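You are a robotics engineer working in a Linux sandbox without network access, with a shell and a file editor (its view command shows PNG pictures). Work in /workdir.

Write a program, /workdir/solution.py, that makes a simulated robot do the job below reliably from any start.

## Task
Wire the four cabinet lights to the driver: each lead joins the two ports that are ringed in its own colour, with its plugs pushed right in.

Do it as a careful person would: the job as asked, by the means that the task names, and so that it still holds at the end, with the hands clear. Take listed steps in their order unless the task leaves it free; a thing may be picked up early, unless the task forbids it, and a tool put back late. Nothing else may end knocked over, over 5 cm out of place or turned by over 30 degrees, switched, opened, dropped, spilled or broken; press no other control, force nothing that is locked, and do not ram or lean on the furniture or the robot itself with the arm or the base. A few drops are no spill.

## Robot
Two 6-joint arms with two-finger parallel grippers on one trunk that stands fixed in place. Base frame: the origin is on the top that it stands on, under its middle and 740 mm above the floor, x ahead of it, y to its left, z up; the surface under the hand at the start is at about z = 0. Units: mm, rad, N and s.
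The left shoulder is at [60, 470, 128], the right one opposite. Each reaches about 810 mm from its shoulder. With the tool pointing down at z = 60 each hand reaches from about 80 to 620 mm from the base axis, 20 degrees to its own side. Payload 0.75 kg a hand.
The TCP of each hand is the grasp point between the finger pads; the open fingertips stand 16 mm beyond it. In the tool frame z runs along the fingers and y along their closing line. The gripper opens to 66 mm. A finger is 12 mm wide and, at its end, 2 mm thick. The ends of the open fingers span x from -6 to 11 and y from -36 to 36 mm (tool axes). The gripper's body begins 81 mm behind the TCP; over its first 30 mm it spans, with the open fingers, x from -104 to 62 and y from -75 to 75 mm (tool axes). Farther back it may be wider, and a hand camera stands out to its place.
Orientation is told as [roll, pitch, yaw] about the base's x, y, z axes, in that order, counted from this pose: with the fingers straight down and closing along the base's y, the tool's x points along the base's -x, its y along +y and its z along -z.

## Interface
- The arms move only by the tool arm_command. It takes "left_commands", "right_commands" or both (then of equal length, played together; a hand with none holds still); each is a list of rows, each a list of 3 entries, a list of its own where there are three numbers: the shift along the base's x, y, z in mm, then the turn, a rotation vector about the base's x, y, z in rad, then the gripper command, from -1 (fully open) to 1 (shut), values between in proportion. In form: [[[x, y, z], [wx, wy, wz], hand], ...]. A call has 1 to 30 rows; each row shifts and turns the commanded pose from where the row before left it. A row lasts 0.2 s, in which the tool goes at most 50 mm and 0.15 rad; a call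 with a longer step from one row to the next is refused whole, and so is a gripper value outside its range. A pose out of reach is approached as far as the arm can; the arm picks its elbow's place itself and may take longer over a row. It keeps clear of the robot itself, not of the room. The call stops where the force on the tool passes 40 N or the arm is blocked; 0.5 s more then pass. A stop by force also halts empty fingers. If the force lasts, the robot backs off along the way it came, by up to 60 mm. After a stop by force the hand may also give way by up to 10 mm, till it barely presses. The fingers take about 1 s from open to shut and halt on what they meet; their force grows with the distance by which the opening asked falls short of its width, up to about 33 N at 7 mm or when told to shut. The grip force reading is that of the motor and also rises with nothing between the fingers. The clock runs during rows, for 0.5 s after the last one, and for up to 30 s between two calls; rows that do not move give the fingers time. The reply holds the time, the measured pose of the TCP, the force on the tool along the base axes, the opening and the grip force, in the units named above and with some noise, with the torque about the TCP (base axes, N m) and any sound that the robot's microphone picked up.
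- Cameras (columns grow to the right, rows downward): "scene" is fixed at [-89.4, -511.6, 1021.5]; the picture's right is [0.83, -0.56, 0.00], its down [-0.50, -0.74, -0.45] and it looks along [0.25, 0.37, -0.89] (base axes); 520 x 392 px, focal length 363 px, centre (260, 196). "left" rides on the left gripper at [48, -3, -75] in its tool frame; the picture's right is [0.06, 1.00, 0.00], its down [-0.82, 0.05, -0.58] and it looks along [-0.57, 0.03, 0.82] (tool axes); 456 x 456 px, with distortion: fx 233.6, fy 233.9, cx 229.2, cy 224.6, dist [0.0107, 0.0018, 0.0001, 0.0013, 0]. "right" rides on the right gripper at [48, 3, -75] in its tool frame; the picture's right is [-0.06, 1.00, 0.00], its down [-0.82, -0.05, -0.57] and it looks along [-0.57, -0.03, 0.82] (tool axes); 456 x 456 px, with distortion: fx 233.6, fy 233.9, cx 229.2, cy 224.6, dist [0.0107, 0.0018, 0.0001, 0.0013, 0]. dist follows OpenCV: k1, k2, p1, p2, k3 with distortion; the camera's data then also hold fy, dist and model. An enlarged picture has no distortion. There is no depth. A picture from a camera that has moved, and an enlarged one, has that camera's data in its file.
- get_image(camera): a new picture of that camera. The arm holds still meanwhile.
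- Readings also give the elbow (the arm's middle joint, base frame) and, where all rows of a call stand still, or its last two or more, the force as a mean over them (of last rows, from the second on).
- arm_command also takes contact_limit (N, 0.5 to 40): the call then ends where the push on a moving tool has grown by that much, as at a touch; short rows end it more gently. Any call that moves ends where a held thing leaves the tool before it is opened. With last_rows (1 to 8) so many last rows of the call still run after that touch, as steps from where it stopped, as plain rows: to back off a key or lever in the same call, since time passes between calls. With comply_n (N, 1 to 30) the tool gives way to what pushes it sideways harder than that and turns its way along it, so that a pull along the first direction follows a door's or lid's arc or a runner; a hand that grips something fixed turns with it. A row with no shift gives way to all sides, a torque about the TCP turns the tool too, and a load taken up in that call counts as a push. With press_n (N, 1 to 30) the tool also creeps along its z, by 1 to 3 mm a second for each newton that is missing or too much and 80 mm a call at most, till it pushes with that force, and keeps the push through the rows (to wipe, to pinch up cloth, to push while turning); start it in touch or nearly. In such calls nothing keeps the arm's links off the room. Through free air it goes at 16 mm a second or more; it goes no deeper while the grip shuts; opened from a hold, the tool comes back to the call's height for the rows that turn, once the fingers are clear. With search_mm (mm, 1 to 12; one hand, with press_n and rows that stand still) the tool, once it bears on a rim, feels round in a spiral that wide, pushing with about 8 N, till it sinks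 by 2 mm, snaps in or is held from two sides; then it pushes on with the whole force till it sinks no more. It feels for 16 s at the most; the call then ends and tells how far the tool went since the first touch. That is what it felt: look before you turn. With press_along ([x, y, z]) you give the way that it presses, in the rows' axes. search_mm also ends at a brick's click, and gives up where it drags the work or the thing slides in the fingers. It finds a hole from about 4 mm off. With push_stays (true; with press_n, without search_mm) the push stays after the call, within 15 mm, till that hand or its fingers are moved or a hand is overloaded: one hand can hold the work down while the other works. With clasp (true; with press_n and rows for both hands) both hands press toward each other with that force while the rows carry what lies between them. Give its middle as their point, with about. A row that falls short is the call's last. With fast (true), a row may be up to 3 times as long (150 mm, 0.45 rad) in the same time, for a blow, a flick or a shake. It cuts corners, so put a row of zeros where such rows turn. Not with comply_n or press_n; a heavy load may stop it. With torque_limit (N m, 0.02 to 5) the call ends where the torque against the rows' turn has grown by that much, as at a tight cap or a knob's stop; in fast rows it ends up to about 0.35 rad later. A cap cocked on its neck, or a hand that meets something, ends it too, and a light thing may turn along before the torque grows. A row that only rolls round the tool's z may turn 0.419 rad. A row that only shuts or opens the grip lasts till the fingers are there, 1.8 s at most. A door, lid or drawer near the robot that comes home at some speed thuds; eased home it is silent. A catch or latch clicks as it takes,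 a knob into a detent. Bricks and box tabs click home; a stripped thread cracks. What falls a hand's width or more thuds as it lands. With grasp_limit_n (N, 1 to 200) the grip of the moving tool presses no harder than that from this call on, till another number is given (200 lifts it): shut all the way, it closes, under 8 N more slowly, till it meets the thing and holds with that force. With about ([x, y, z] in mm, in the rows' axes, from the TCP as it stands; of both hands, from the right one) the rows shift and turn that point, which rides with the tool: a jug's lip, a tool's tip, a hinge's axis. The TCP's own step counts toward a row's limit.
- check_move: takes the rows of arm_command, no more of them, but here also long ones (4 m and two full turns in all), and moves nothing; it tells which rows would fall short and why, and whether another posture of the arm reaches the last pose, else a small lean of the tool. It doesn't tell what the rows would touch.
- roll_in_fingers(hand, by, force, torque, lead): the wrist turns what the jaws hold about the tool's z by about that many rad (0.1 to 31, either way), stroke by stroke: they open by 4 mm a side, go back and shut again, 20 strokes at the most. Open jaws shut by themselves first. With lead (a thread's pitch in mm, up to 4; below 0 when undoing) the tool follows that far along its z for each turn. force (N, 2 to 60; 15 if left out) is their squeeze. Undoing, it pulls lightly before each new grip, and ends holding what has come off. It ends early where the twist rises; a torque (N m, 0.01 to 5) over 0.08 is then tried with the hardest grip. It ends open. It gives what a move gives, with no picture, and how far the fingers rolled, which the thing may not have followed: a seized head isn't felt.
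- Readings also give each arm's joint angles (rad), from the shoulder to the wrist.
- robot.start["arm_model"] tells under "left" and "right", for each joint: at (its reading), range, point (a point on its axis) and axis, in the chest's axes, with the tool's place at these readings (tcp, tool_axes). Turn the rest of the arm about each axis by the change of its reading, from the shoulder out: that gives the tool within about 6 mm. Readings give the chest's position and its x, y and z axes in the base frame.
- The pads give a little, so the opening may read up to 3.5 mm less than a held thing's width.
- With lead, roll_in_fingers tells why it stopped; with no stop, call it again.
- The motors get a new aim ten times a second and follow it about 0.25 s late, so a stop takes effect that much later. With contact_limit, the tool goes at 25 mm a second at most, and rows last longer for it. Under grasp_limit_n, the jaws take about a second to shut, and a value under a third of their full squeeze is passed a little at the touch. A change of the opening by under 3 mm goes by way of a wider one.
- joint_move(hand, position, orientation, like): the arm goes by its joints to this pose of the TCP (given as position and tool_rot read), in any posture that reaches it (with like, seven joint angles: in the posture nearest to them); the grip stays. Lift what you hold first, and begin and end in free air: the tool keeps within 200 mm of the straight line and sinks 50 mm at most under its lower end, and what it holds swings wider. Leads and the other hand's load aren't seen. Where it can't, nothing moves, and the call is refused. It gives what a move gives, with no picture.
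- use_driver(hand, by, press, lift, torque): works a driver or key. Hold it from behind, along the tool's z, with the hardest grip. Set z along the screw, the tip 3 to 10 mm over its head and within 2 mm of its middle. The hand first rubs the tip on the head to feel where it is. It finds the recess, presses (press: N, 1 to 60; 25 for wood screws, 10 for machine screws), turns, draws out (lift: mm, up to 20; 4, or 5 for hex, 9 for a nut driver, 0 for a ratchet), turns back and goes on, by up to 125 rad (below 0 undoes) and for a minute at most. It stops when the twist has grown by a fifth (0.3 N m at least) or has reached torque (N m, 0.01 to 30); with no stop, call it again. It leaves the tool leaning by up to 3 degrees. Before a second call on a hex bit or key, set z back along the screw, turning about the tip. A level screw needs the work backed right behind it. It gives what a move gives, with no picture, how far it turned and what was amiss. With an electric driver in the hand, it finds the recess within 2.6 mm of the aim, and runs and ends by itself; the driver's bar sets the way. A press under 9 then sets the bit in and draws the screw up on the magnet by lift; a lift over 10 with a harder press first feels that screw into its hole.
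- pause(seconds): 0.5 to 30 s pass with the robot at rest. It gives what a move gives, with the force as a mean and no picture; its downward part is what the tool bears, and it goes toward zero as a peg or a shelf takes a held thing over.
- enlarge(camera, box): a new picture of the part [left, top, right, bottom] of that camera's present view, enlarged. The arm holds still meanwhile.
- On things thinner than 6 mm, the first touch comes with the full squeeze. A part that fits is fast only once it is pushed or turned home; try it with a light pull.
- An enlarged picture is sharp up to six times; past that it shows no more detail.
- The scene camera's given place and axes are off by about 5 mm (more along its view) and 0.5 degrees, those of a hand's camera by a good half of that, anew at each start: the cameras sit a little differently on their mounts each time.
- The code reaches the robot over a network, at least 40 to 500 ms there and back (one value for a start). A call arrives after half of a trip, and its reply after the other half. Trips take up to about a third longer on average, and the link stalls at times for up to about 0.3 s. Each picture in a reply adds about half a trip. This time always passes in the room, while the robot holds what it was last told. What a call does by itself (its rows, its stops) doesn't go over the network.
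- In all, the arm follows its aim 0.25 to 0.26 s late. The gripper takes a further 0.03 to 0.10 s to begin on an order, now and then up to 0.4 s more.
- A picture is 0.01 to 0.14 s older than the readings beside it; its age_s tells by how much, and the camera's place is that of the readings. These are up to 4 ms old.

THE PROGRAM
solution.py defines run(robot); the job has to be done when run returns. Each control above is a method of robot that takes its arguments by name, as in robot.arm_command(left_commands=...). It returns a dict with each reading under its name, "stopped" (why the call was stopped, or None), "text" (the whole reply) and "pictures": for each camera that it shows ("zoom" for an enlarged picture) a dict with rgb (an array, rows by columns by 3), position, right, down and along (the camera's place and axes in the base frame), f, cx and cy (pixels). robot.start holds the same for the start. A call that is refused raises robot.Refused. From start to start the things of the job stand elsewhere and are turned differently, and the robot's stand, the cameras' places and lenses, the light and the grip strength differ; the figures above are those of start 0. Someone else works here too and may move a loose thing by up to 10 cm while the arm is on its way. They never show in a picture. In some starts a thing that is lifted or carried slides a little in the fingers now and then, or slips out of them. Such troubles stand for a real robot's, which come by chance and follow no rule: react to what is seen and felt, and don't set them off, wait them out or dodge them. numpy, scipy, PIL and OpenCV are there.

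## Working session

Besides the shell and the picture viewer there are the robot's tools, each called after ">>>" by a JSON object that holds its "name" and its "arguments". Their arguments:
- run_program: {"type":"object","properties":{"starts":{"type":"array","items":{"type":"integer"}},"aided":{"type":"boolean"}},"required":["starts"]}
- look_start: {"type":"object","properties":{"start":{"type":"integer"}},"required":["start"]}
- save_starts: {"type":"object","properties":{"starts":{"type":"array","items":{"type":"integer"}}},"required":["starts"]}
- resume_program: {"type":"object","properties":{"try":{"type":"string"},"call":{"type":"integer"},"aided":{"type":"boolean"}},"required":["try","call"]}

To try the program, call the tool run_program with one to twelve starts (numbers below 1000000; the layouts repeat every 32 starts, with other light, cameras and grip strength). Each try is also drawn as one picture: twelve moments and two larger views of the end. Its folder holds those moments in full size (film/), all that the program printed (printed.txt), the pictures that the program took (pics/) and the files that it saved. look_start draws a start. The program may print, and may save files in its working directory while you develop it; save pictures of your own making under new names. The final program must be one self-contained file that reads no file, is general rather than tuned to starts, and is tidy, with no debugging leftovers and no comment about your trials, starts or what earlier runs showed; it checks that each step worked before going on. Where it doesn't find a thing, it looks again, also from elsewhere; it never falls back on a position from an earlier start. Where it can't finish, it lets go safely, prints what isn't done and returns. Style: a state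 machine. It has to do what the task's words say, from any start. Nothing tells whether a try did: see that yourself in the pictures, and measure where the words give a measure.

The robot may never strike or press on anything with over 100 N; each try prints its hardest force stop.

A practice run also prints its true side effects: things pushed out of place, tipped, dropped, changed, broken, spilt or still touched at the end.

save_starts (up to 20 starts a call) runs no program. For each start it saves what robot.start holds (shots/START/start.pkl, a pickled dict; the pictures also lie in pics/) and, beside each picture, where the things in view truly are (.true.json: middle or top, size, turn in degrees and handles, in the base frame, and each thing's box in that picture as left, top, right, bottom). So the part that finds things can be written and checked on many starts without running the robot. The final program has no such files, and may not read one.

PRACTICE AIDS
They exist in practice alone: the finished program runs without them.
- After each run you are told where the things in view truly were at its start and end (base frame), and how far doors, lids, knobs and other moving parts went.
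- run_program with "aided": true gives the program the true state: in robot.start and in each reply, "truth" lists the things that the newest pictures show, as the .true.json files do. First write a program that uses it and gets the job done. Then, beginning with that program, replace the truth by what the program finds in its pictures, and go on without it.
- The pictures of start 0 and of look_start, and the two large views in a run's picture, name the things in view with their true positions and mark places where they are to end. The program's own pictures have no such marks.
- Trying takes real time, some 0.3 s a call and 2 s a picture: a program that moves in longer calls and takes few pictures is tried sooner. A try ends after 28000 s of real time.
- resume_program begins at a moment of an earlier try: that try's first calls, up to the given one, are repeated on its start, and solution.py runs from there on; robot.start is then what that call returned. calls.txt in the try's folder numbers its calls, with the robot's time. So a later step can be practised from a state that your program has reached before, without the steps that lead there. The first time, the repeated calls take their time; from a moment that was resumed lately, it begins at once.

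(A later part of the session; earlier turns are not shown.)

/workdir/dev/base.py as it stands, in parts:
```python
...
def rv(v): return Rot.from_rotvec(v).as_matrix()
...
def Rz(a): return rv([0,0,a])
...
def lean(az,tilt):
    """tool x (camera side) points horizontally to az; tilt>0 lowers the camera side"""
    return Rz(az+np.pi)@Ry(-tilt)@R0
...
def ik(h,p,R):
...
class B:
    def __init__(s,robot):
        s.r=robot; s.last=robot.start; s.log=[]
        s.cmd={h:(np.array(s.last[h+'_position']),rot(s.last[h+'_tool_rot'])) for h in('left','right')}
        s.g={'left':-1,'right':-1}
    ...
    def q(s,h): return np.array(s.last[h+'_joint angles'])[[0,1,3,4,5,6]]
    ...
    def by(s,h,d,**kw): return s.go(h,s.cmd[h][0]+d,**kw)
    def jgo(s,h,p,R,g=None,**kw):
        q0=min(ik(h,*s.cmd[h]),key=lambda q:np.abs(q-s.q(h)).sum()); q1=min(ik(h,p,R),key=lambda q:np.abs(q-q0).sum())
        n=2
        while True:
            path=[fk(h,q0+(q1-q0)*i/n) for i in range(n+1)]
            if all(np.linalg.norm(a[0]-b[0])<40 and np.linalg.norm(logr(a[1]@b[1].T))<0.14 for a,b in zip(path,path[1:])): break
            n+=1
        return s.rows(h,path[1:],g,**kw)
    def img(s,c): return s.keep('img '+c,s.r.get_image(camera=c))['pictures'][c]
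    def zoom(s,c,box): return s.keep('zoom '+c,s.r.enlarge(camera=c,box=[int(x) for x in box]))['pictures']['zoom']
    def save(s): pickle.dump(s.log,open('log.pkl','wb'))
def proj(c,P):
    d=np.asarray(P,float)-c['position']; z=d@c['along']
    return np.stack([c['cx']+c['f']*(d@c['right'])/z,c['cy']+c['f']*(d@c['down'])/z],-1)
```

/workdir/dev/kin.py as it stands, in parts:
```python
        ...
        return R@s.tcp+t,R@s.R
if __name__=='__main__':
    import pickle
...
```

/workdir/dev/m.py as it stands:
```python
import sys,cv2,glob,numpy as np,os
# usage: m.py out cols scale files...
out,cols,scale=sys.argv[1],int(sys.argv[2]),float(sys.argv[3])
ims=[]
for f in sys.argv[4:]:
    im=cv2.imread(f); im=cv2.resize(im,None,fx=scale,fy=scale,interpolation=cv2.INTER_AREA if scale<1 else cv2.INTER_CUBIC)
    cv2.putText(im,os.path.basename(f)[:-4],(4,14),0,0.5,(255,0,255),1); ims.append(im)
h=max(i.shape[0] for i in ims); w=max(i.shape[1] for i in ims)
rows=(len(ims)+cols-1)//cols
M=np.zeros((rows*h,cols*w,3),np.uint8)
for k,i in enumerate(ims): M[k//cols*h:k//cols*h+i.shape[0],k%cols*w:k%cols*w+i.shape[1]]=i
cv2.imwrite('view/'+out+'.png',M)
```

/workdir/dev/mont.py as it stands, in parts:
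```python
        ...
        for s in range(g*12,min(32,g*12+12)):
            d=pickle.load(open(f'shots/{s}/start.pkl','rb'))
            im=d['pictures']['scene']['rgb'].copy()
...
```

View /workdir/view/a.png

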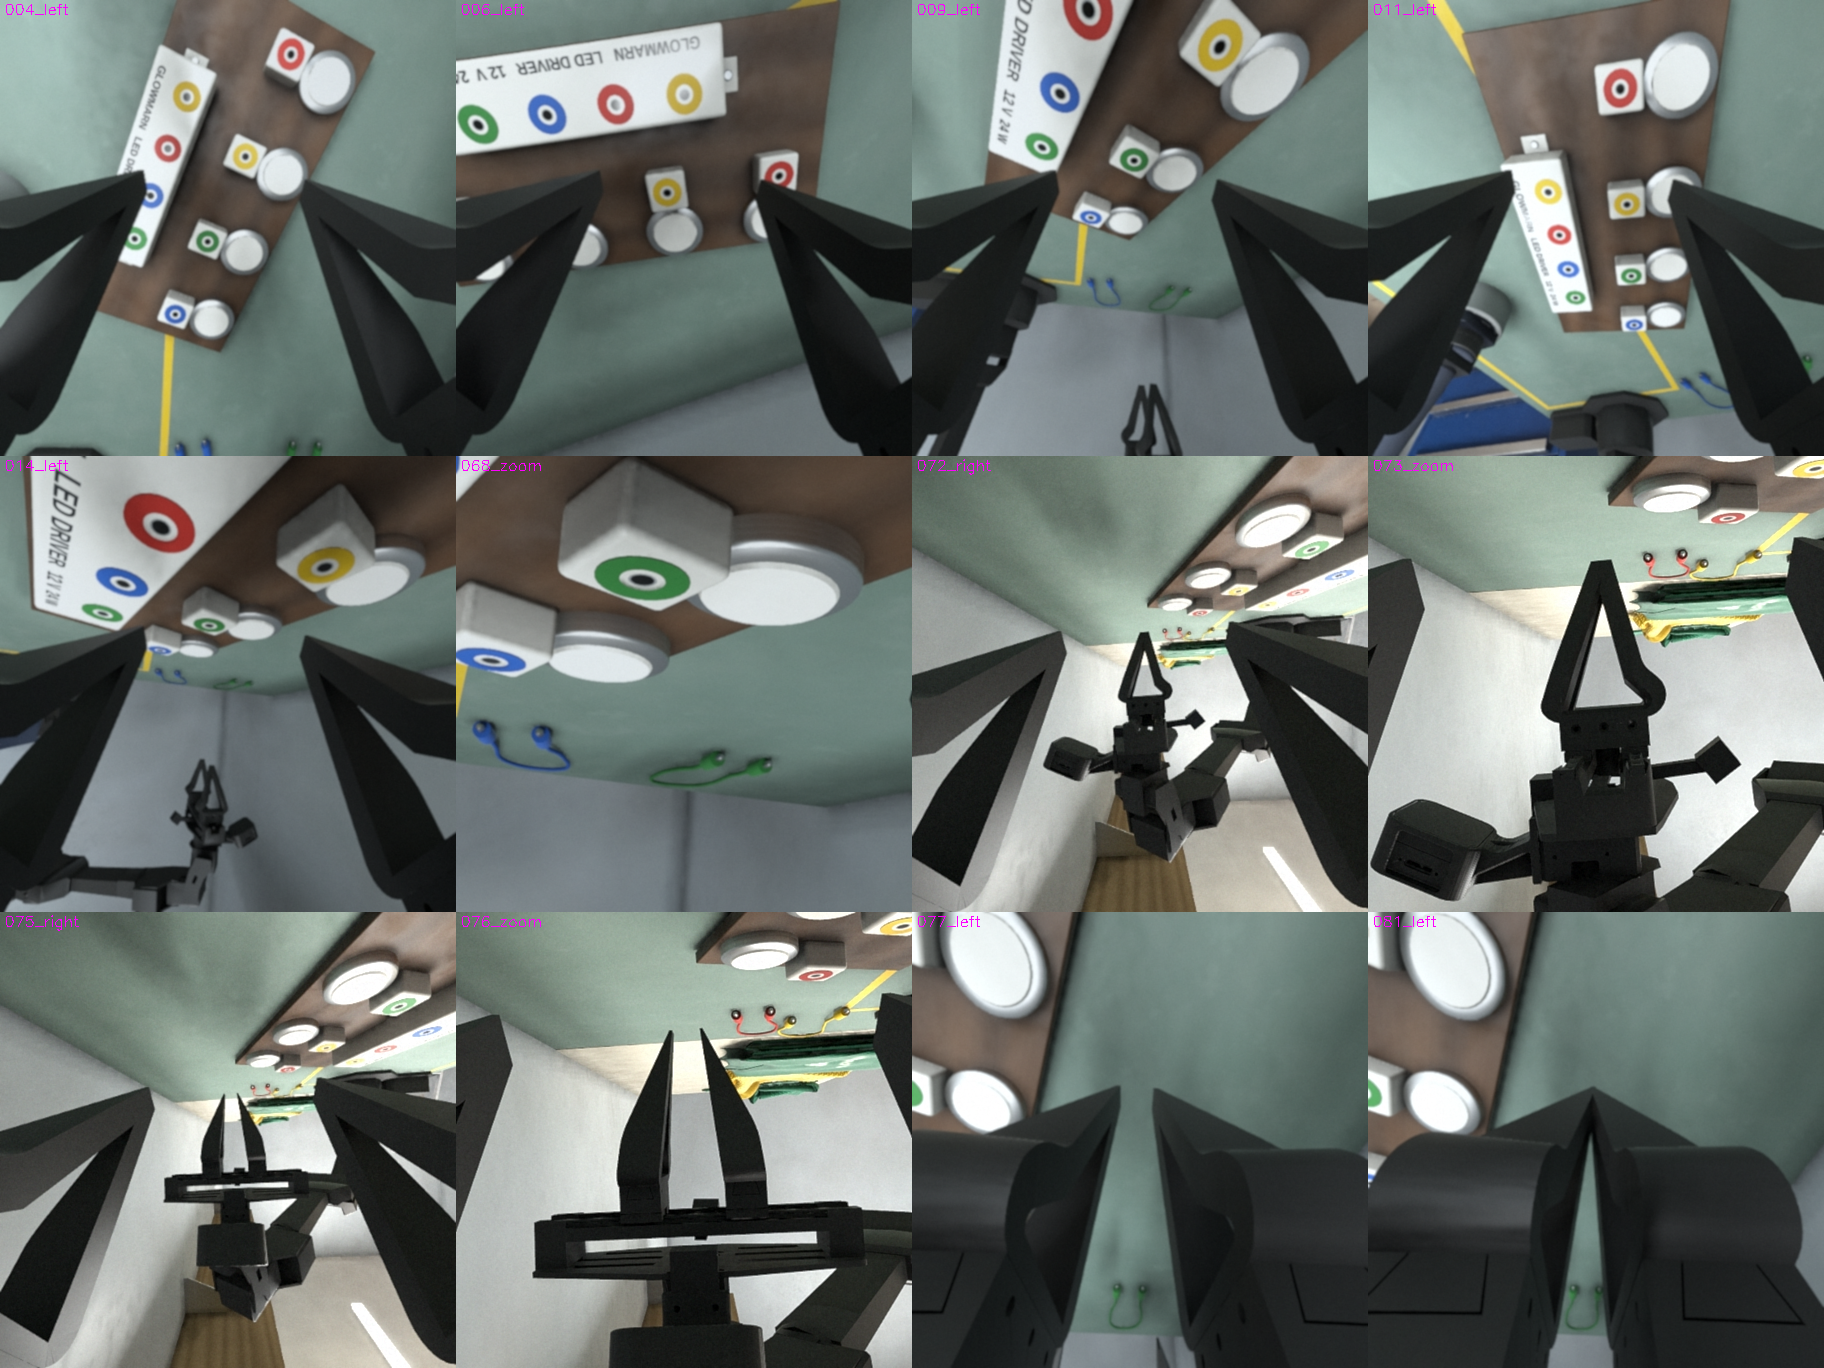

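```bash
cd /workdir; cat > dev/t1.py <<'EOF'
import sys; sys.path.insert(0,'dev')
from base import *
import json,glob
from scipy.optimize import least_squares
def load(f):
    c=json.load(open(f.replace('.png','.json'))); c={k:(np.array(v) if isinstance(v,list) else v) for k,v in c.items()}; c['rgb']=cv2.imread(f)[...,::-1].copy(); return c
HUE={'red':0,'yellow':48,'green':125,'blue':218}
def rings(c):
    hsv=cv2.cvtColor(c['rgb'].astype(np.float32)/255,cv2.COLOR_RGB2HSV); out=[]
    for n,h in HUE.items():
        m=((np.abs((hsv[...,0]-h+180)%360-180)<(14 if n in('red','yellow') else 25))&(hsv[...,1]>(0.42 if n=='red' else 0.3))&(hsv[...,2]>0.3)).astype(np.uint8)
        cs,hi=cv2.findContours(m,cv2.RETR_CCOMP,cv2.CHAIN_APPROX_NONE)
        for k,cn in enumerate(cs):
            if hi[0][k][3]<0 and hi[0][k][2]>=0 and len(cn)>20:
                e=cv2.fitEllipse(cn); a=cv2.contourArea(cn)
                if abs(a/(np.pi/4*e[1][0]*e[1][1])-1)<0.03: out.append((n,e))
    return out
if __name__=='__main__':
  for f in ['runs/004_start0/pics/014_zoom.png','runs/004_start0/pics/008_right.png']+['runs/005_start0/pics/%s_left.png'%k for k in('004','006','009','011','014')]:
    c=load(f); print(f)
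    for n,e in rings(c):
        d=c['along']+c['right']*(e[0][0]-c['cx'])/c['f']+c['down']*(e[0][1]-c['cy'])/c['f']
        t=(40-c['position'][2])/d[2]; P=c['position']+d*t
        print('  ',n,np.array(e[0]),np.array(e[1]),Rz(np.radians(108))@(P-[251,49,0]),max(e[1])*t/c['f'])
  log=pickle.load(open('runs/005_start0/log.pkl','rb'))
EOF
python3 dev/t1.py; python3 dev/m.py a 1 2.5 runs/004_start0/pics/014_zoom.png
```

```text
runs/004_start0/pics/014_zoom.png
   red [147.57 162.58] [16.86 20.51] [-30.48 -42.27  40.  ] 23.787784098546926
   red [182.1   71.56] [15.02 19.38] [-148.09   31.2    40.  ] 23.634722252807165
   yellow [202.97 136.01] [16.74 20.73] [-48.8   29.66  40.  ] 24.392591692429523
   yellow [137.7  128.58] [17.02 21.17] [-80.51 -41.52  40.  ] 25.016951169787024
   green [168.45 234.42] [17.31 20.69] [ 69.5  -43.74  40.  ] 23.116678558818066
   green [225.4  205.22] [17.06 19.77] [50.37 28.15 40.  ] 22.42472629381965
   blue [249.74 279.9 ] [19.74 21.99] [149.68  26.77  40.  ] 24.000690306457678
   blue [157.77 197.89] [18.09 21.25] [ 19.59 -43.07  40.  ] 24.191212520224315
runs/004_start0/pics/008_right.png
   red [423.47 157.44] [20.14 28.  ] [-139.54   14.29   40.  ] 28.75292285400253
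   red [344.14  34.61] [26.3  36.13] [-18.   -61.39  40.  ] 31.846902136931
   yellow [332.47 132.72] [22.79 27.62] [-40.51  15.91  40.  ] 27.644936035095892
   yellow [398.55  51.29] [26.19 37.3 ] [-69.91 -62.01  40.  ] 33.401456957674
   green [236.06 105.87] [22.34 25.68] [59.22 16.98 40.  ] 25.012179344848064
   blue [132.75  76.45] [25.28 31.97] [160.33  17.53  40.  ] 30.23532764084535
   blue [288.2   17.14] [28.87 37.18] [ 33.77 -61.01  40.  ] 32.23730164738251
runs/005_start0/pics/004_left.png
   red [167.62 147.91] [22.28 24.58] [-19.8 -64.1  40. ] 24.450258536716667
   red [290.54  53.76] [23.84 29.15] [-138.54   13.88   40.  ] 26.356718641954018
   yellow [244.9  156.03] [23.26 24.5 ] [-41.4   10.21  40.  ] 24.56424330349433
   yellow [186.24  96.33] [25.91 29.42] [-70.49 -62.17  40.  ] 27.747089898942548
   green [207.16 241.08] [18.6  20.22] [57.08  6.71 40.  ] 22.302203716647337
   blue [174.85 313.68] [17.31 20.15] [158.19   3.01  40.  ] 24.29069341359375
runs/005_start0/pics/006_left.png
   red [159.06 103.97] [31.3  37.89] [-13.53 -61.95  40.  ] 28.389549023890893
   yellow [210.67 191.99] [27.07 27.97] [-38.56  11.28  40.  ] 24.40342583513117
   yellow [228.03  93.64] [34.   39.24] [-65.66 -60.45  40.  ] 29.039260218299077
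   green [ 21.52 123.96] [29.32 43.51] [ 94.19 -65.45  40.  ] 33.40078789534853
   blue [ 90.67 114.01] [32.43 42.27] [ 39.41 -63.61  40.  ] 32.063802632967196
runs/005_start0/pics/009_left.png
   yellow [307.82  44.8 ] [40.12 54.91] [-46.27  13.5   40.  ] 32.40932162362149
   green [221.62 159.52] [20.85 25.7 ] [54.27 12.64 40.  ] 22.93113696859644
   green [129.27 146.09] [21.05 32.67] [ 85.65 -61.01  40.  ] 28.08170787503382
   blue [178.33 216.96] [12.   20.27] [156.65  11.64  40.  ] 24.311464922958624
   blue [147.26  92.11] [32.61 43.91] [ 32.42 -60.14  40.  ] 30.759446461182023
runs/005_start0/pics/011_left.png
   red [190.94 234.34] [16.5  21.11] [-14.84 -63.67  40.  ] 23.169383374036826
   red [252.    87.94] [30.34 36.39] [-144.01   15.31   40.  ] 27.045200072825697
   yellow [258.5  203.75] [21.87 25.23] [-44.34  12.51  40.  ] 24.901775090091128
   yellow [179.77 191.33] [22.71 26.7 ] [-67.58 -61.72  40.  ] 25.85472697706236
   green [262.85 275.44] [11.79 18.22] [58.49 10.01 40.  ] 22.5613391559421
   blue [265.76 324.42] [ 9.31 16.24] [165.14   7.34  40.  ] 24.340471221350658
   blue [199.87 268.71] [14.89 20.69] [ 38.64 -65.64  40.  ] 25.410477461633842
runs/005_start0/pics/014_left.png
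   red [158.78  66.58] [49.34 75.34] [-23.9  -51.98  40.  ] 29.6865457611353
   yellow [325.6  108.82] [33.05 58.43] [-56.49  16.38  40.  ] 27.52267402599696
   blue [121.64 125.81] [23.14 53.77] [ 30.01 -50.84  40.  ] 30.769478084403993
```

View /workdir/view/a.png

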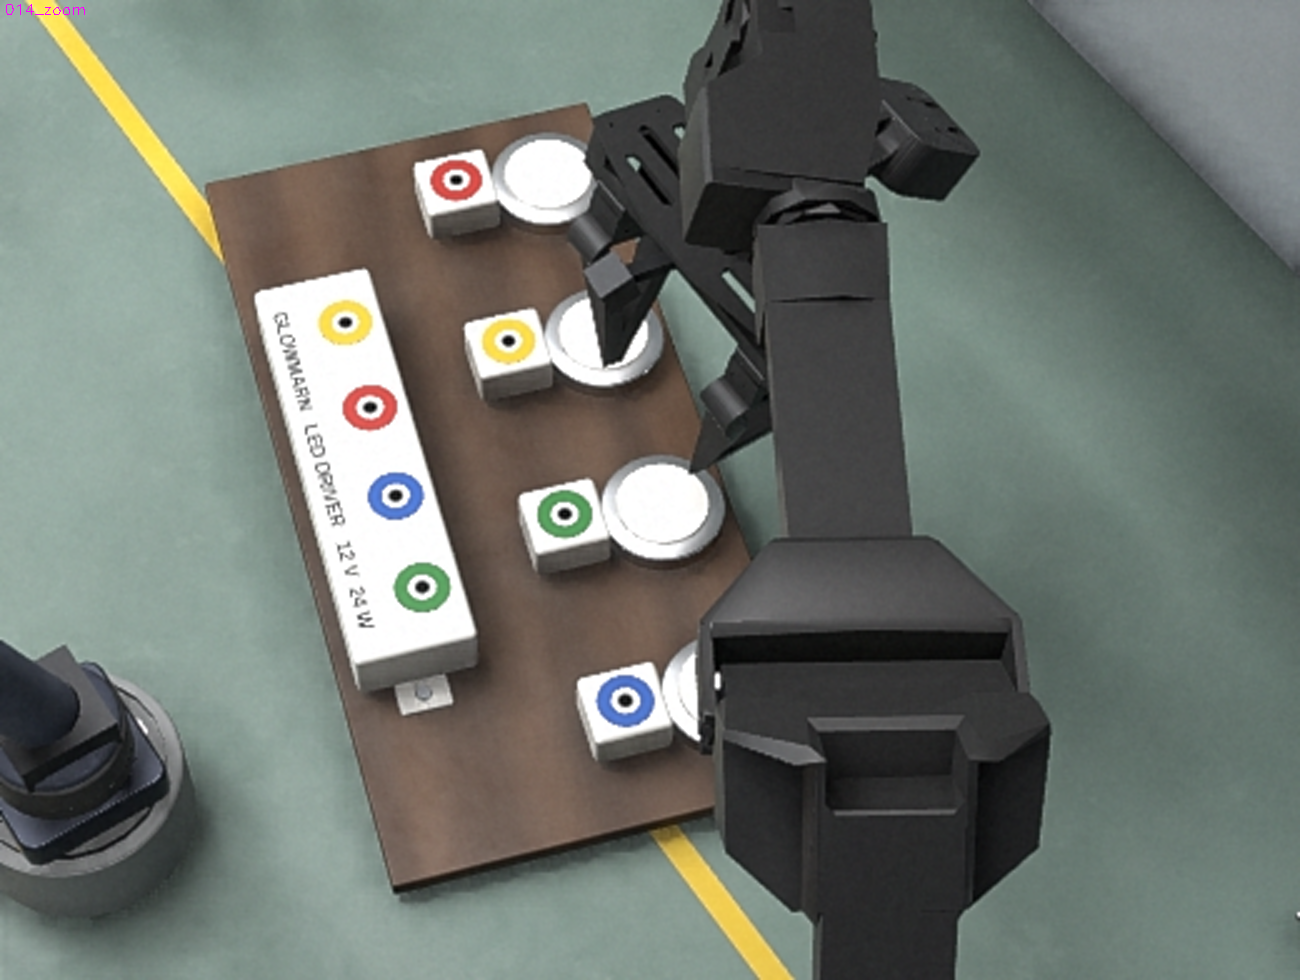

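```bash
cd /workdir; cat > dev/t2.py <<'EOF'
import sys; sys.path.insert(0,'dev')
from t1 import *
from scipy.ndimage import map_coordinates, gaussian_filter
W={'red':[1,-.5,-.5],'yellow':[.5,.5,-1],'green':[-.5,1,-.5],'blue':[-.5,-.5,1]}
def K(c): return np.array([[c['f'],0,c['cx']],[0,c.get('fy',c['f']),c['cy']],[0,0,1]]),np.array(c.get('dist',[0,0,0,0,0.]),float)
def edgepts(c,n,e):
    ch=gaussian_filter(c['rgb'].astype(float)@np.array(W[n]),0.6); a=np.linspace(0,2*np.pi,48,endpoint=False); th=np.radians(e[2])
    v=np.stack([np.cos(a)*e[1][0]/2,np.sin(a)*e[1][1]/2],1)@np.array([[np.cos(th),np.sin(th)],[-np.sin(th),np.cos(th)]])
    s=np.linspace(0.75,1.3,56); P=np.array(e[0])+v[:,None]*s[None,:,None]
    val=map_coordinates(ch,[P[...,1],P[...,0]],order=1); mid=(val[:,:8].mean(1)+val[:,-6:].mean(1))/2
    out=[]
    for i in range(48):
        k=np.argmax(val[i]<mid[i]); f=(val[i,k-1]-mid[i])/(val[i,k-1]-val[i,k]); out.append(P[i,k-1]+(P[i,k]-P[i,k-1])*f)
    return np.array(out)
views=[]
Rp=Rz(np.radians(-108)); tp=np.array([251,49,0.])
for f in ['runs/004_start0/pics/014_zoom.png','runs/004_start0/pics/008_right.png']+['runs/005_start0/pics/%s_left.png'%k for k in('004','006','009','011','014')]:
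    c=load(f); obs=[]
    for n,e in rings(c):
        d=c['along']+c['right']*(e[0][0]-c['cx'])/c['f']+c['down']*(e[0][1]-c['cy'])/c['f']
        P=Rp.T@(c['position']+d*(40-c['position'][2])/d[2]-tp); row=int(P[1]>-20)
        u={'yellow':-75,'red':-25,'blue':25,'green':75}[n] if row==0 else {'yellow':-50,'red':-150,'blue':150,'green':50}[n]
        k,dist=K(c); x=cv2.undistortPoints(edgepts(c,n,e)[:,None],k,dist)[:,0]
        obs.append((row,u,np.c_[x,np.ones(len(x))],n))
    views.append((c,obs,np.stack([c['right'],c['down'],c['along']],1)))
def res(x,detail=False):
    dv,zl,r,su,du=x[:5]; out=[]
    for i,(c,obs,Rc) in enumerate(views):
        R=Rp.T@rv(x[5+6*i:8+6*i])@Rc; t=Rp.T@(c['position']+x[8+6*i:11+6*i]-tp)
        for row,u,rays,n in obs:
            C=np.array([u*su+du,-42+dv,zl]) if row else np.array([u,-42,42.])
            d=rays@R.T; k=(C[2]-t[2])/d[:,2]; P=t+d*k[:,None]; e=np.linalg.norm(P-C,axis=1)-r
            out.append(e/k*c['f'])
            if detail: print(i,n,row,'%.2f %.2f'%(e.mean(),e.std()))
    return np.concatenate(out)
x0=np.r_[72,40,12,1,0,np.zeros(6*len(views))]
for i,(c,obs,Rc) in enumerate(views):
    O=np.array([[u,30,40] if row else [u,-42,42] for row,u,_,_ in obs],float)@Rp.T+tp
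    I=np.array([r.mean(0) for _,_,r,_ in obs])
    def f(y):
        Q=(O-c['position']-y[3:])@(rv(y[:3])@Rc); return np.r_[((Q[:,:2]/Q[:,2:]-I[:,:2])*c['f']).ravel(),y[:3]*5,y[3:]*0.02]
    x0[5+6*i:11+6*i]=least_squares(f,np.zeros(6)).x
s=least_squares(res,x0,loss='soft_l1',f_scale=0.5); print(s.x[:5],np.std(s.fun))
for i,(c,obs,Rc) in enumerate(views): print(len(obs),'world',np.degrees(s.x[5+6*i:8+6*i]),'cam',Rc.T@np.degrees(s.x[5+6*i:8+6*i]),s.x[8+6*i:11+6*i])
log=pickle.load(open('runs/005_start0/log.pkl','rb'))
EOF
python3 dev/t2.py
```

```text
[72.95 33.3  12.59  1.    0.16] 0.2133544852239726
8 world [0.23 0.71 0.84] cam [-0.21 -1.02 -0.42] [ 19.12 -14.57   4.9 ]
7 world [ 0.9  -1.02 -0.67] cam [-0.95  0.66  0.99] [10.8  -0.05 -5.66]
6 world [ 1.29 -1.74  2.2 ] cam [ 1.16  2.33 -1.65] [14.67 -4.52 -0.51]
5 world [ 1.71 -2.02  1.44] cam [-1.    2.83 -0.31] [12.95 -1.67 -3.37]
5 world [ 1.06 -0.5   1.05] cam [ 0.87  1.31 -0.04] [14.38 -3.38 -3.1 ]
7 world [ 1.7  -0.66  1.52] cam [ 1.75  0.79 -1.4 ] [14.52 -3.93 -0.8 ]
3 world [ 0.35  0.98 -0.7 ] cam [ 0.73 -0.79 -0.65] [11.26 -6.16 -2.71]
```

```bash
cd /workdir; cp dev/base.py solution.py; cat >> solution.py <<'EOF'
def run(robot):
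    b=B(robot); D=np.radians; t0=time.time()
    for h,p,az in [('left',[217,475,6],-90),('left',[315,446,6],-90),('right',[416,-356,6],90),('right',[279,-358,6],100)]:
        R=lean(D(az),D(-38)); p=np.array(p,float)
        for up in (150,60):
            P=p+np.array([0,0,up+10.])+[-12,0,0]
            print(ik(h,P,R))
            b.jgo(h,P,R); c=b.img(h)
            u=proj(c,p+[-12,0,0]); w=60 if up==150 else 80
            b.zoom(h,[u[0]-w,u[1]-w,u[0]+w,u[1]+w])
        b.by(h,np.array([0,0,100.]))
    for h in('left','right'):
        b.by(h,np.zeros(3),g=0,hold=4); b.zoom(h,[150,110,310,270])
    b.save(); print(time.time()-t0)
EOF
```

```text
(no output)
```

>>> {"name": "run_program", "arguments": {"starts": [0], "aided": true}}

```text
start 0: the program ran to its end; ended at 34 s after 32 calls; force stops 0; side effects: none; picture: runs/006_start0/film.png
truly, at the start (base frame, mm): red light lead middle [321.0, 550.0, 3.0]; red barrel plug middle [315.0, 446.0, 7.0], turned -53.0 degrees; red barrel plug middle [356.0, 454.0, 7.0], turned -165.0 degrees; yellow light lead middle [242.0, 593.0, 3.0]; yellow barrel plug middle [217.0, 475.0, 6.0], turned -10.0 degrees; yellow barrel plug middle [278.0, 514.0, 6.0], turned 179.0 degrees; green light lead middle [437.0, -457.0, 3.0]; green barrel plug middle [416.0, -356.0, 7.0], turned -170.0 degrees; green barrel plug middle [458.0, -356.0, 7.0], turned -27.0 degrees; blue light lead middle [285.0, -461.0, 3.0]; blue barrel plug middle [239.0, -369.0, 7.0], turned -29.0 degrees; blue barrel plug middle [279.0, -358.0, 7.0], turned 3.0 degrees; cabinet light panel middle [251.0, 49.0, 21.0], turned -108.0 degrees
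truly, at the end (base frame, mm): red light lead middle [321.0, 550.0, 3.0]; red barrel plug middle [315.0, 446.0, 7.0], turned -53.0 degrees; red barrel plug middle [356.0, 454.0, 7.0], turned -165.0 degrees; yellow light lead middle [242.0, 593.0, 3.0]; yellow barrel plug middle [217.0, 475.0, 6.0], turned -10.0 degrees; yellow barrel plug middle [278.0, 514.0, 6.0], turned 179.0 degrees; green light lead middle [437.0, -457.0, 3.0]; blue light lead middle [285.0, -461.0, 3.0]; blue barrel plug middle [239.0, -369.0, 7.0], turned -29.0 degrees; blue barrel plug middle [279.0, -358.0, 7.0], turned 3.0 degrees; folded green work t-shirt middle [191.0, 818.0, 29.0], turned -89.0 degrees; folded green work t-shirt middle [198.0, 821.0, 9.0], turned -91.0 degrees; cabinet light panel middle [251.0, 49.0, 21.0], turned -108.0 degrees
14.0 mm and 0.0 rad)"]
go left t 7.9 p [205.6 476.2 190.6] err [ 0.6  1.2 14.6] [0.18 0.23 0.81] F [-0.4, 1.4, -4.7] gap 66.1 0.2 q [-0.73 -0.52  2.33  0.49  1.78  0.85]  
[array([-0.39, -0.25,  2.2 ,  0.61,  1.5 ,  1.04]), array([-0.39, -0.25,  2.2 , -2.53, -1.5 , -2.1 ])]
go left t 9.3 p [301.7 446.6 181.2] err [-1.3  0.6 15.2] [0.98 0.46 0.35] F [-5.7, -1.1, -2.8] gap 66.1 0.1 q [-0.38 -0.28  2.16  0.59  1.54  1.09]  
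[array([-0.39, -0.07,  2.37,  0.65,  1.22,  0.83]), array([-0.39, -0.07,  2.37, -2.49, -1.22, -2.31])]
go left t 11.5 p [304.7 446.4  97.2] err [ 1.7  0.4 21.2] [ 0.93 -0.41  0.5 ] F [0.7, -1.0, 3.7] gap 66.1 0.1 q [-0.38 -0.13  2.33  0.63  1.27  0.9 ]  
go left t 13.9 p [301.6 445.8 188.7] err [-1.4 -0.2 12.7] [0.3  0.5  0.08] F [0.9, -1.5, -5.0] gap 66.1 0.2 q [-0.38 -0.28  2.14  0.6   1.57  1.1 ]  
[array([-0.03,  0.01,  1.91,  0.69,  1.31,  1.33]), array([-0.03,  0.01,  1.91, -2.45, -1.31, -1.81])]
go right t 17.6 p [ 402.2 -354.4  169.8] err [-1.8  1.6  3.8] [-1.27  0.14 -0.31] F [9.0, 1.0, 1.7] gap 66.1 0.0 q [-0.01 -0.    1.91  0.67  1.31  1.36]  
[array([-0.03,  0.16,  2.07,  0.77,  1.09,  1.12]), array([-0.03,  0.16,  2.07, -2.37, -1.09, -2.03])]
go right t 19.8 p [ 401.9 -356.7   86.5] err [-2.1 -0.7 10.5] [-1.1  -0.55 -0.43] F [1.3, 0.4, 3.6] gap 66.1 0.1 q [-0.02  0.12  2.07  0.74  1.09  1.15]  
go right t 22.2 p [ 400.6 -357.5  173.8] err [-3.4 -1.5 -2.2] [-0.87  0.87 -0.21] F [-0.5, 0.7, -4.9] gap 66.1 0.2 q [-0.02 -0.    1.9   0.67  1.34  1.36]  
[array([-0.04, -0.37,  2.3 ,  0.65,  1.41,  1.18]), array([-0.04, -0.37,  2.3 , -2.49, -1.41, -1.96])]
go right t 23.8 p [ 266.2 -359.   173.6] err [-0.8 -1.   7.6] [-0.64 -0.43 -0.86] F [6.0, 0.7, 2.2] gap 66.1 0.0 q [-0.04 -0.39  2.29  0.65  1.43  1.21]  
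[array([-0.04, -0.18,  2.48,  0.73,  1.13,  0.94]), array([-0.04, -0.18,  2.48, -2.41, -1.13, -2.21])]
go right t 26.0 p [ 266.  -360.1   86.5] err [-1.  -2.1 10.5] [-0.88 -0.7  -0.92] F [2.0, -0.7, 3.4] gap 66.1 0.1 q [-0.04 -0.23  2.48  0.71  1.15  0.98]  
go right t 28.4 p [ 262.5 -359.7  179.6] err [-4.5 -1.7  3.6] [-0.65  0.35 -0.78] F [-0.9, 0.4, -6.2] gap 66.1 0.0 q [-0.04 -0.4   2.28  0.64  1.46  1.23]  
go left t 30.6 p [301.9 447.1 191. ] err [-1.1  1.1 15. ] [0.58 0.41 0.38] F [1.7, 0.2, -3.4] gap 32.9 0.0 q [-0.39 -0.28  2.13  0.6   1.57  1.11]  
go right t 33.2 p [ 262.7 -359.9  181. ] err [-4.3 -1.9  5. ] [-0.63  0.22 -0.66] F [0.7, 0.5, -3.5] gap 32.9 0.1 q [-0.04 -0.41  2.27  0.64  1.46  1.23]  
37.25307011604309
```

```bash
cd /workdir; R=$(ls -d runs/* | tail -1); P=$R/pics; python3 dev/m.py a 4 1 $(ls $P/*zoom.png) $(ls $P/*left.png | sed -n 2p) $(ls $P/*right.png | sed -n 2p)
```

```text
(no output)
```

View /workdir/view/a.png

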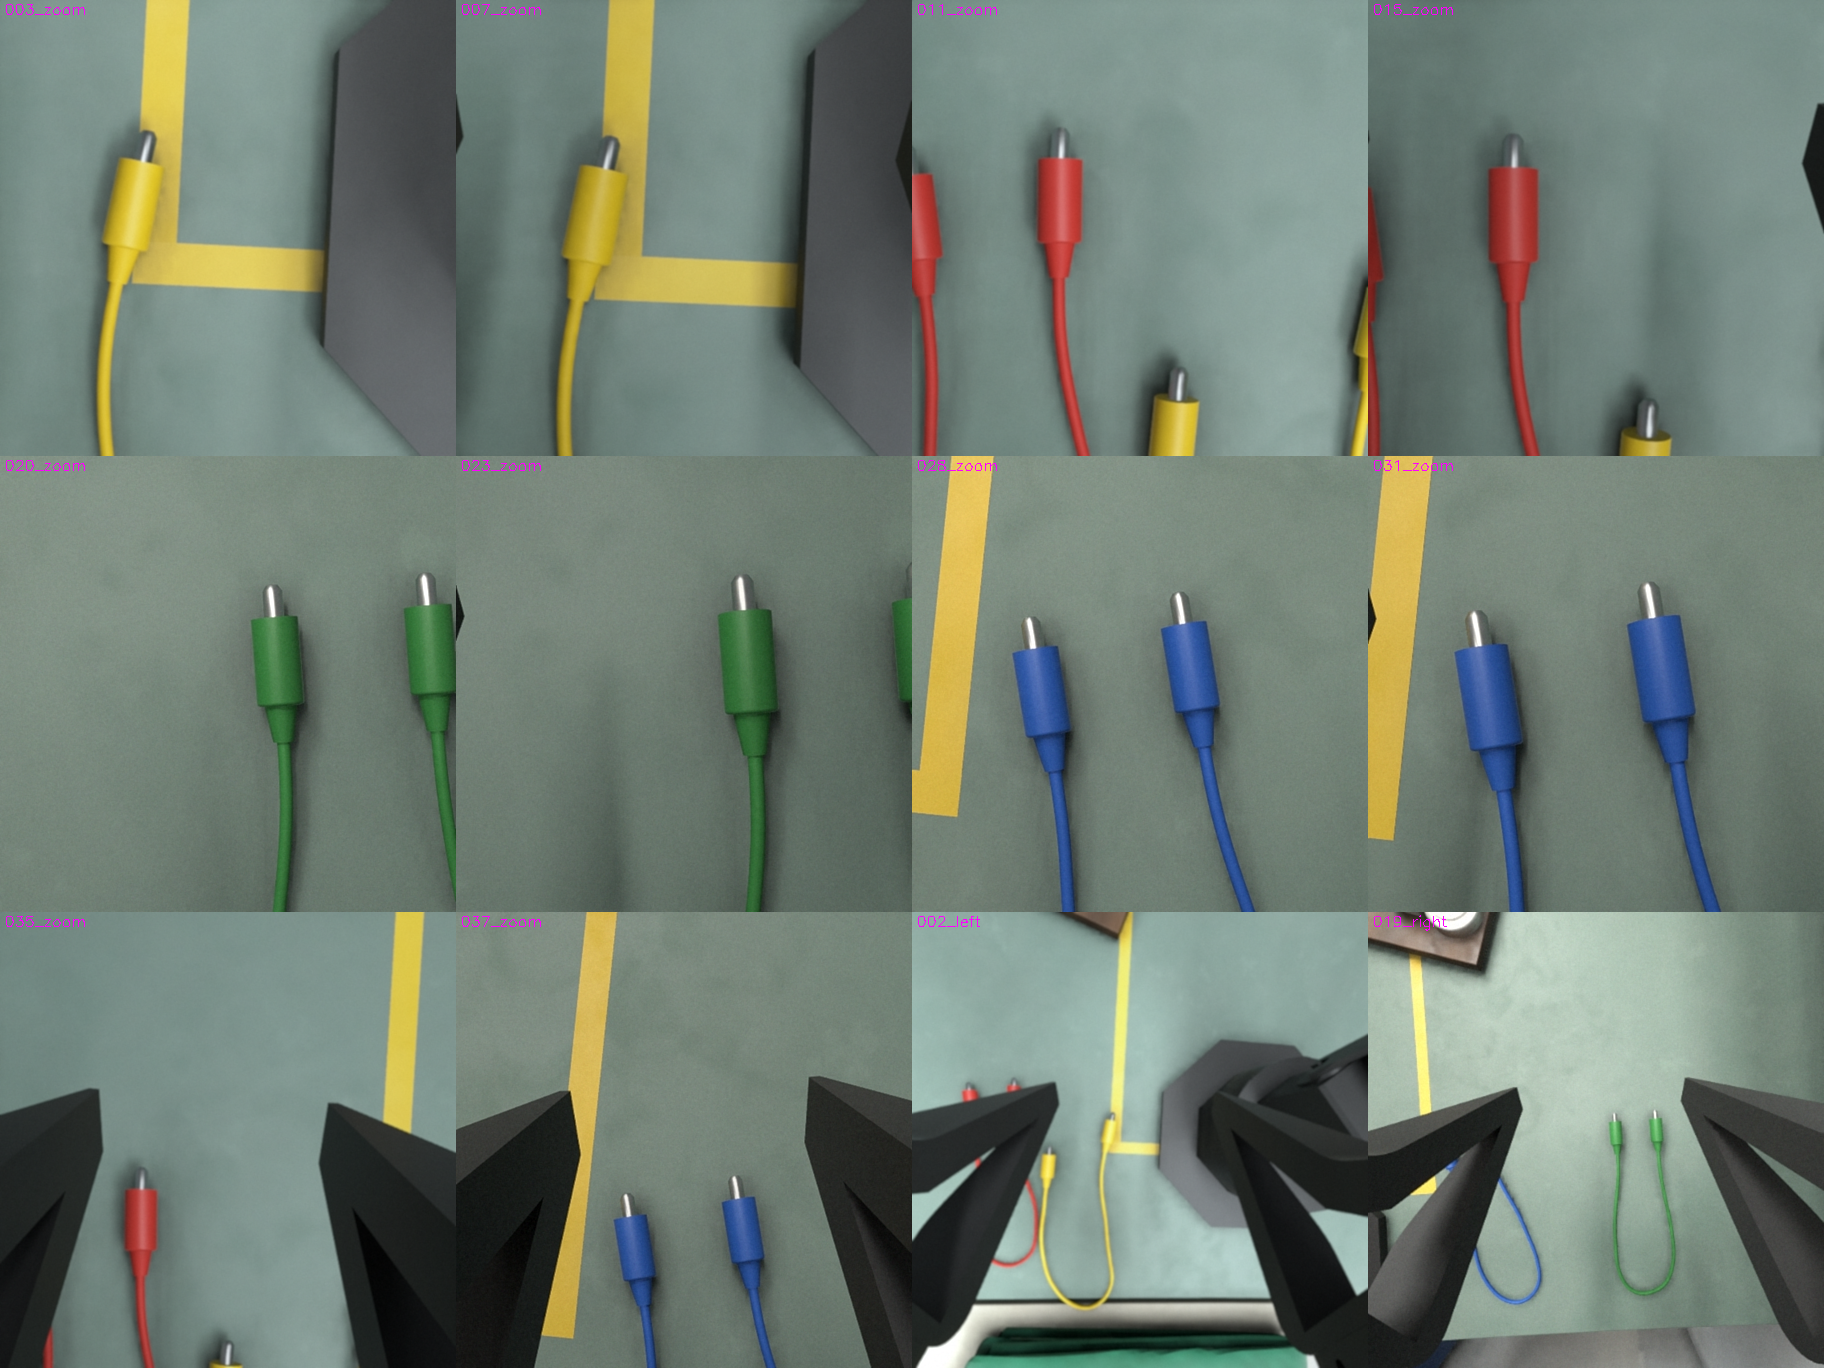

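```bash
cd /workdir; head -8 runs/006_start0/printed.txt
```

```text
[array([-0.72, -0.5 ,  2.4 ,  0.48,  1.7 ,  0.8 ]), array([-0.72, -0.5 ,  2.4 , -2.66, -1.7 , -2.34])]
go left t 3.3 p [203.8 475.6 171.4] err [-1.2  0.6  5.4] [ 1.1  -0.18 -0.08] F [4.4, 3.1, 1.1] gap 66.1 0.0 q [-0.72 -0.52  2.38  0.48  1.72  0.81]  
[array([-0.72, -0.3 ,  2.59,  0.49,  1.35,  0.61]), array([-0.72, -0.3 ,  2.59, -2.65, -1.35, -2.53])]
go left t 5.5 p [204.9 474.9  95.9] err [-0.1 -0.1 19.9] [ 0.82 -0.23  0.24] F [1.3, -1.2, 3.2] gap 66.1 0.1 q [-0.72 -0.37  2.56  0.48  1.43  0.67]  ["left hand out of reach, approached as far as the arm can: row 3 (row 3: the arm would meet the robot's body; short by 14.0 mm and 0.0 rad)"]
go left t 7.9 p [205.6 476.2 190.6] err [ 0.6  1.2 14.6] [0.18 0.23 0.81] F [-0.4, 1.4, -4.7] gap 66.1 0.2 q [-0.73 -0.52  2.33  0.49  1.78  0.85]  
[array([-0.39, -0.25,  2.2 ,  0.61,  1.5 ,  1.04]), array([-0.39, -0.25,  2.2 , -2.53, -1.5 , -2.1 ])]
go left t 9.3 p [301.7 446.6 181.2] err [-1.3  0.6 15.2] [0.98 0.46 0.35] F [-5.7, -1.1, -2.8] gap 66.1 0.1 q [-0.38 -0.28  2.16  0.59  1.54  1.09]  
[array([-0.39, -0.07,  2.37,  0.65,  1.22,  0.83]), array([-0.39, -0.07,  2.37, -2.49, -1.22, -2.31])]
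```

```bash
cd /workdir; cat > dev/t3.py <<'EOF'
import sys; sys.path.insert(0,'dev')
from t1 import *
c=load('runs/006_start0/pics/031_zoom.png'); print({k:v for k,v in c.items() if k!='rgb'})
a=cv2.resize(c['rgb'][100:360,230:360],None,fx=4,fy=4,interpolation=cv2.INTER_CUBIC)
c=load('runs/006_start0/pics/007_zoom.png')
b=cv2.resize(c['rgb'][100:360,80:210],None,fx=4,fy=4,interpolation=cv2.INTER_CUBIC)
hsv=cv2.cvtColor(b,cv2.COLOR_RGB2HSV)
cv2.imwrite('view/a.png',np.hstack([a,b,np.repeat(hsv[...,1:2],3,2)])[...,::-1])
# colour statistics at the true plug boxes
import collections
st=collections.defaultdict(list)
for s in range(32):
    for cam in('left','right','scene'):
        im=cv2.imread(f'shots/{s}/pics/000_{cam}.png')[...,::-1]
        d=pickle.load(open(f'shots/{s}/start.pkl','rb')); im=d['pictures'][cam]['rgb']
        hsv=cv2.cvtColor(im.astype(np.float32)/255,cv2.COLOR_RGB2HSV)
        for t in json.load(open(f'shots/{s}/pics/000_{cam}.true.json'))['things']:
            if 'plug' in t['name'] and 'box' in t:
                l,u,r,dn=t['box']
                if l<0 or u<0 or r>im.shape[1] or cam=='scene': continue
                p=hsv[u:dn,l:r].reshape(-1,3); p=p[p[:,2]>0.2]
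                if len(p)<20: continue
                k=np.argsort(-p[:,1])[:len(p)//5]; q=p[k]; q[:,0]=(q[:,0]+40)%360-40
                st[t['name'].split()[0]].append(np.median(q,0))
        if cam!='scene':
            m=(hsv[...,0]>80)&(hsv[...,0]<200)&(hsv[...,2]>0.3); m[240:]=0
            st['table'].append(np.median(hsv[m],0))
for k,v in st.items(): print(k,len(v)); print(np.percentile(v,[0,10,50,90,100],axis=0).T)
EOF
python3 dev/t3.py
```

```text
{'position': array([ 270.3, -366.4,  174.7]), 'right': array([ 0.99,  0.11, -0.03]), 'down': array([ 0.11, -0.99, -0.03]), 'along': array([-0.03,  0.03, -1.  ]), 'f': 666.5, 'cx': 220.3, 'cy': 241.0, 'age_s': 0.036}
red 42
[[  1.21   1.44   2.81   4.26 176.25]
 [  0.15   0.58   0.65   0.69   0.72]
 [  0.44   0.66   0.87   0.93   0.95]]
table 64
[[ 95.   130.18 159.   172.8  186.49]
 [  0.08   0.1    0.13   0.17   0.39]
 [  0.44   0.54   0.63   0.7    0.75]]
green 23
[[123.91 125.15 129.84 135.82 136.3 ]
 [  0.39   0.45   0.52   0.57   0.58]
 [  0.31   0.36   0.49   0.55   0.6 ]]
yellow 19
[[41.64 46.46 51.46 56.29 57.76]
 [ 0.55  0.57  0.66  0.74  0.82]
 [ 0.81  0.83  0.93  0.99  0.99]]
blue 3
[[219.08 219.16 219.5  220.23 220.42]
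 [  0.7    0.71   0.71   0.74   0.74]
 [  0.66   0.67   0.73   0.85   0.88]]
```

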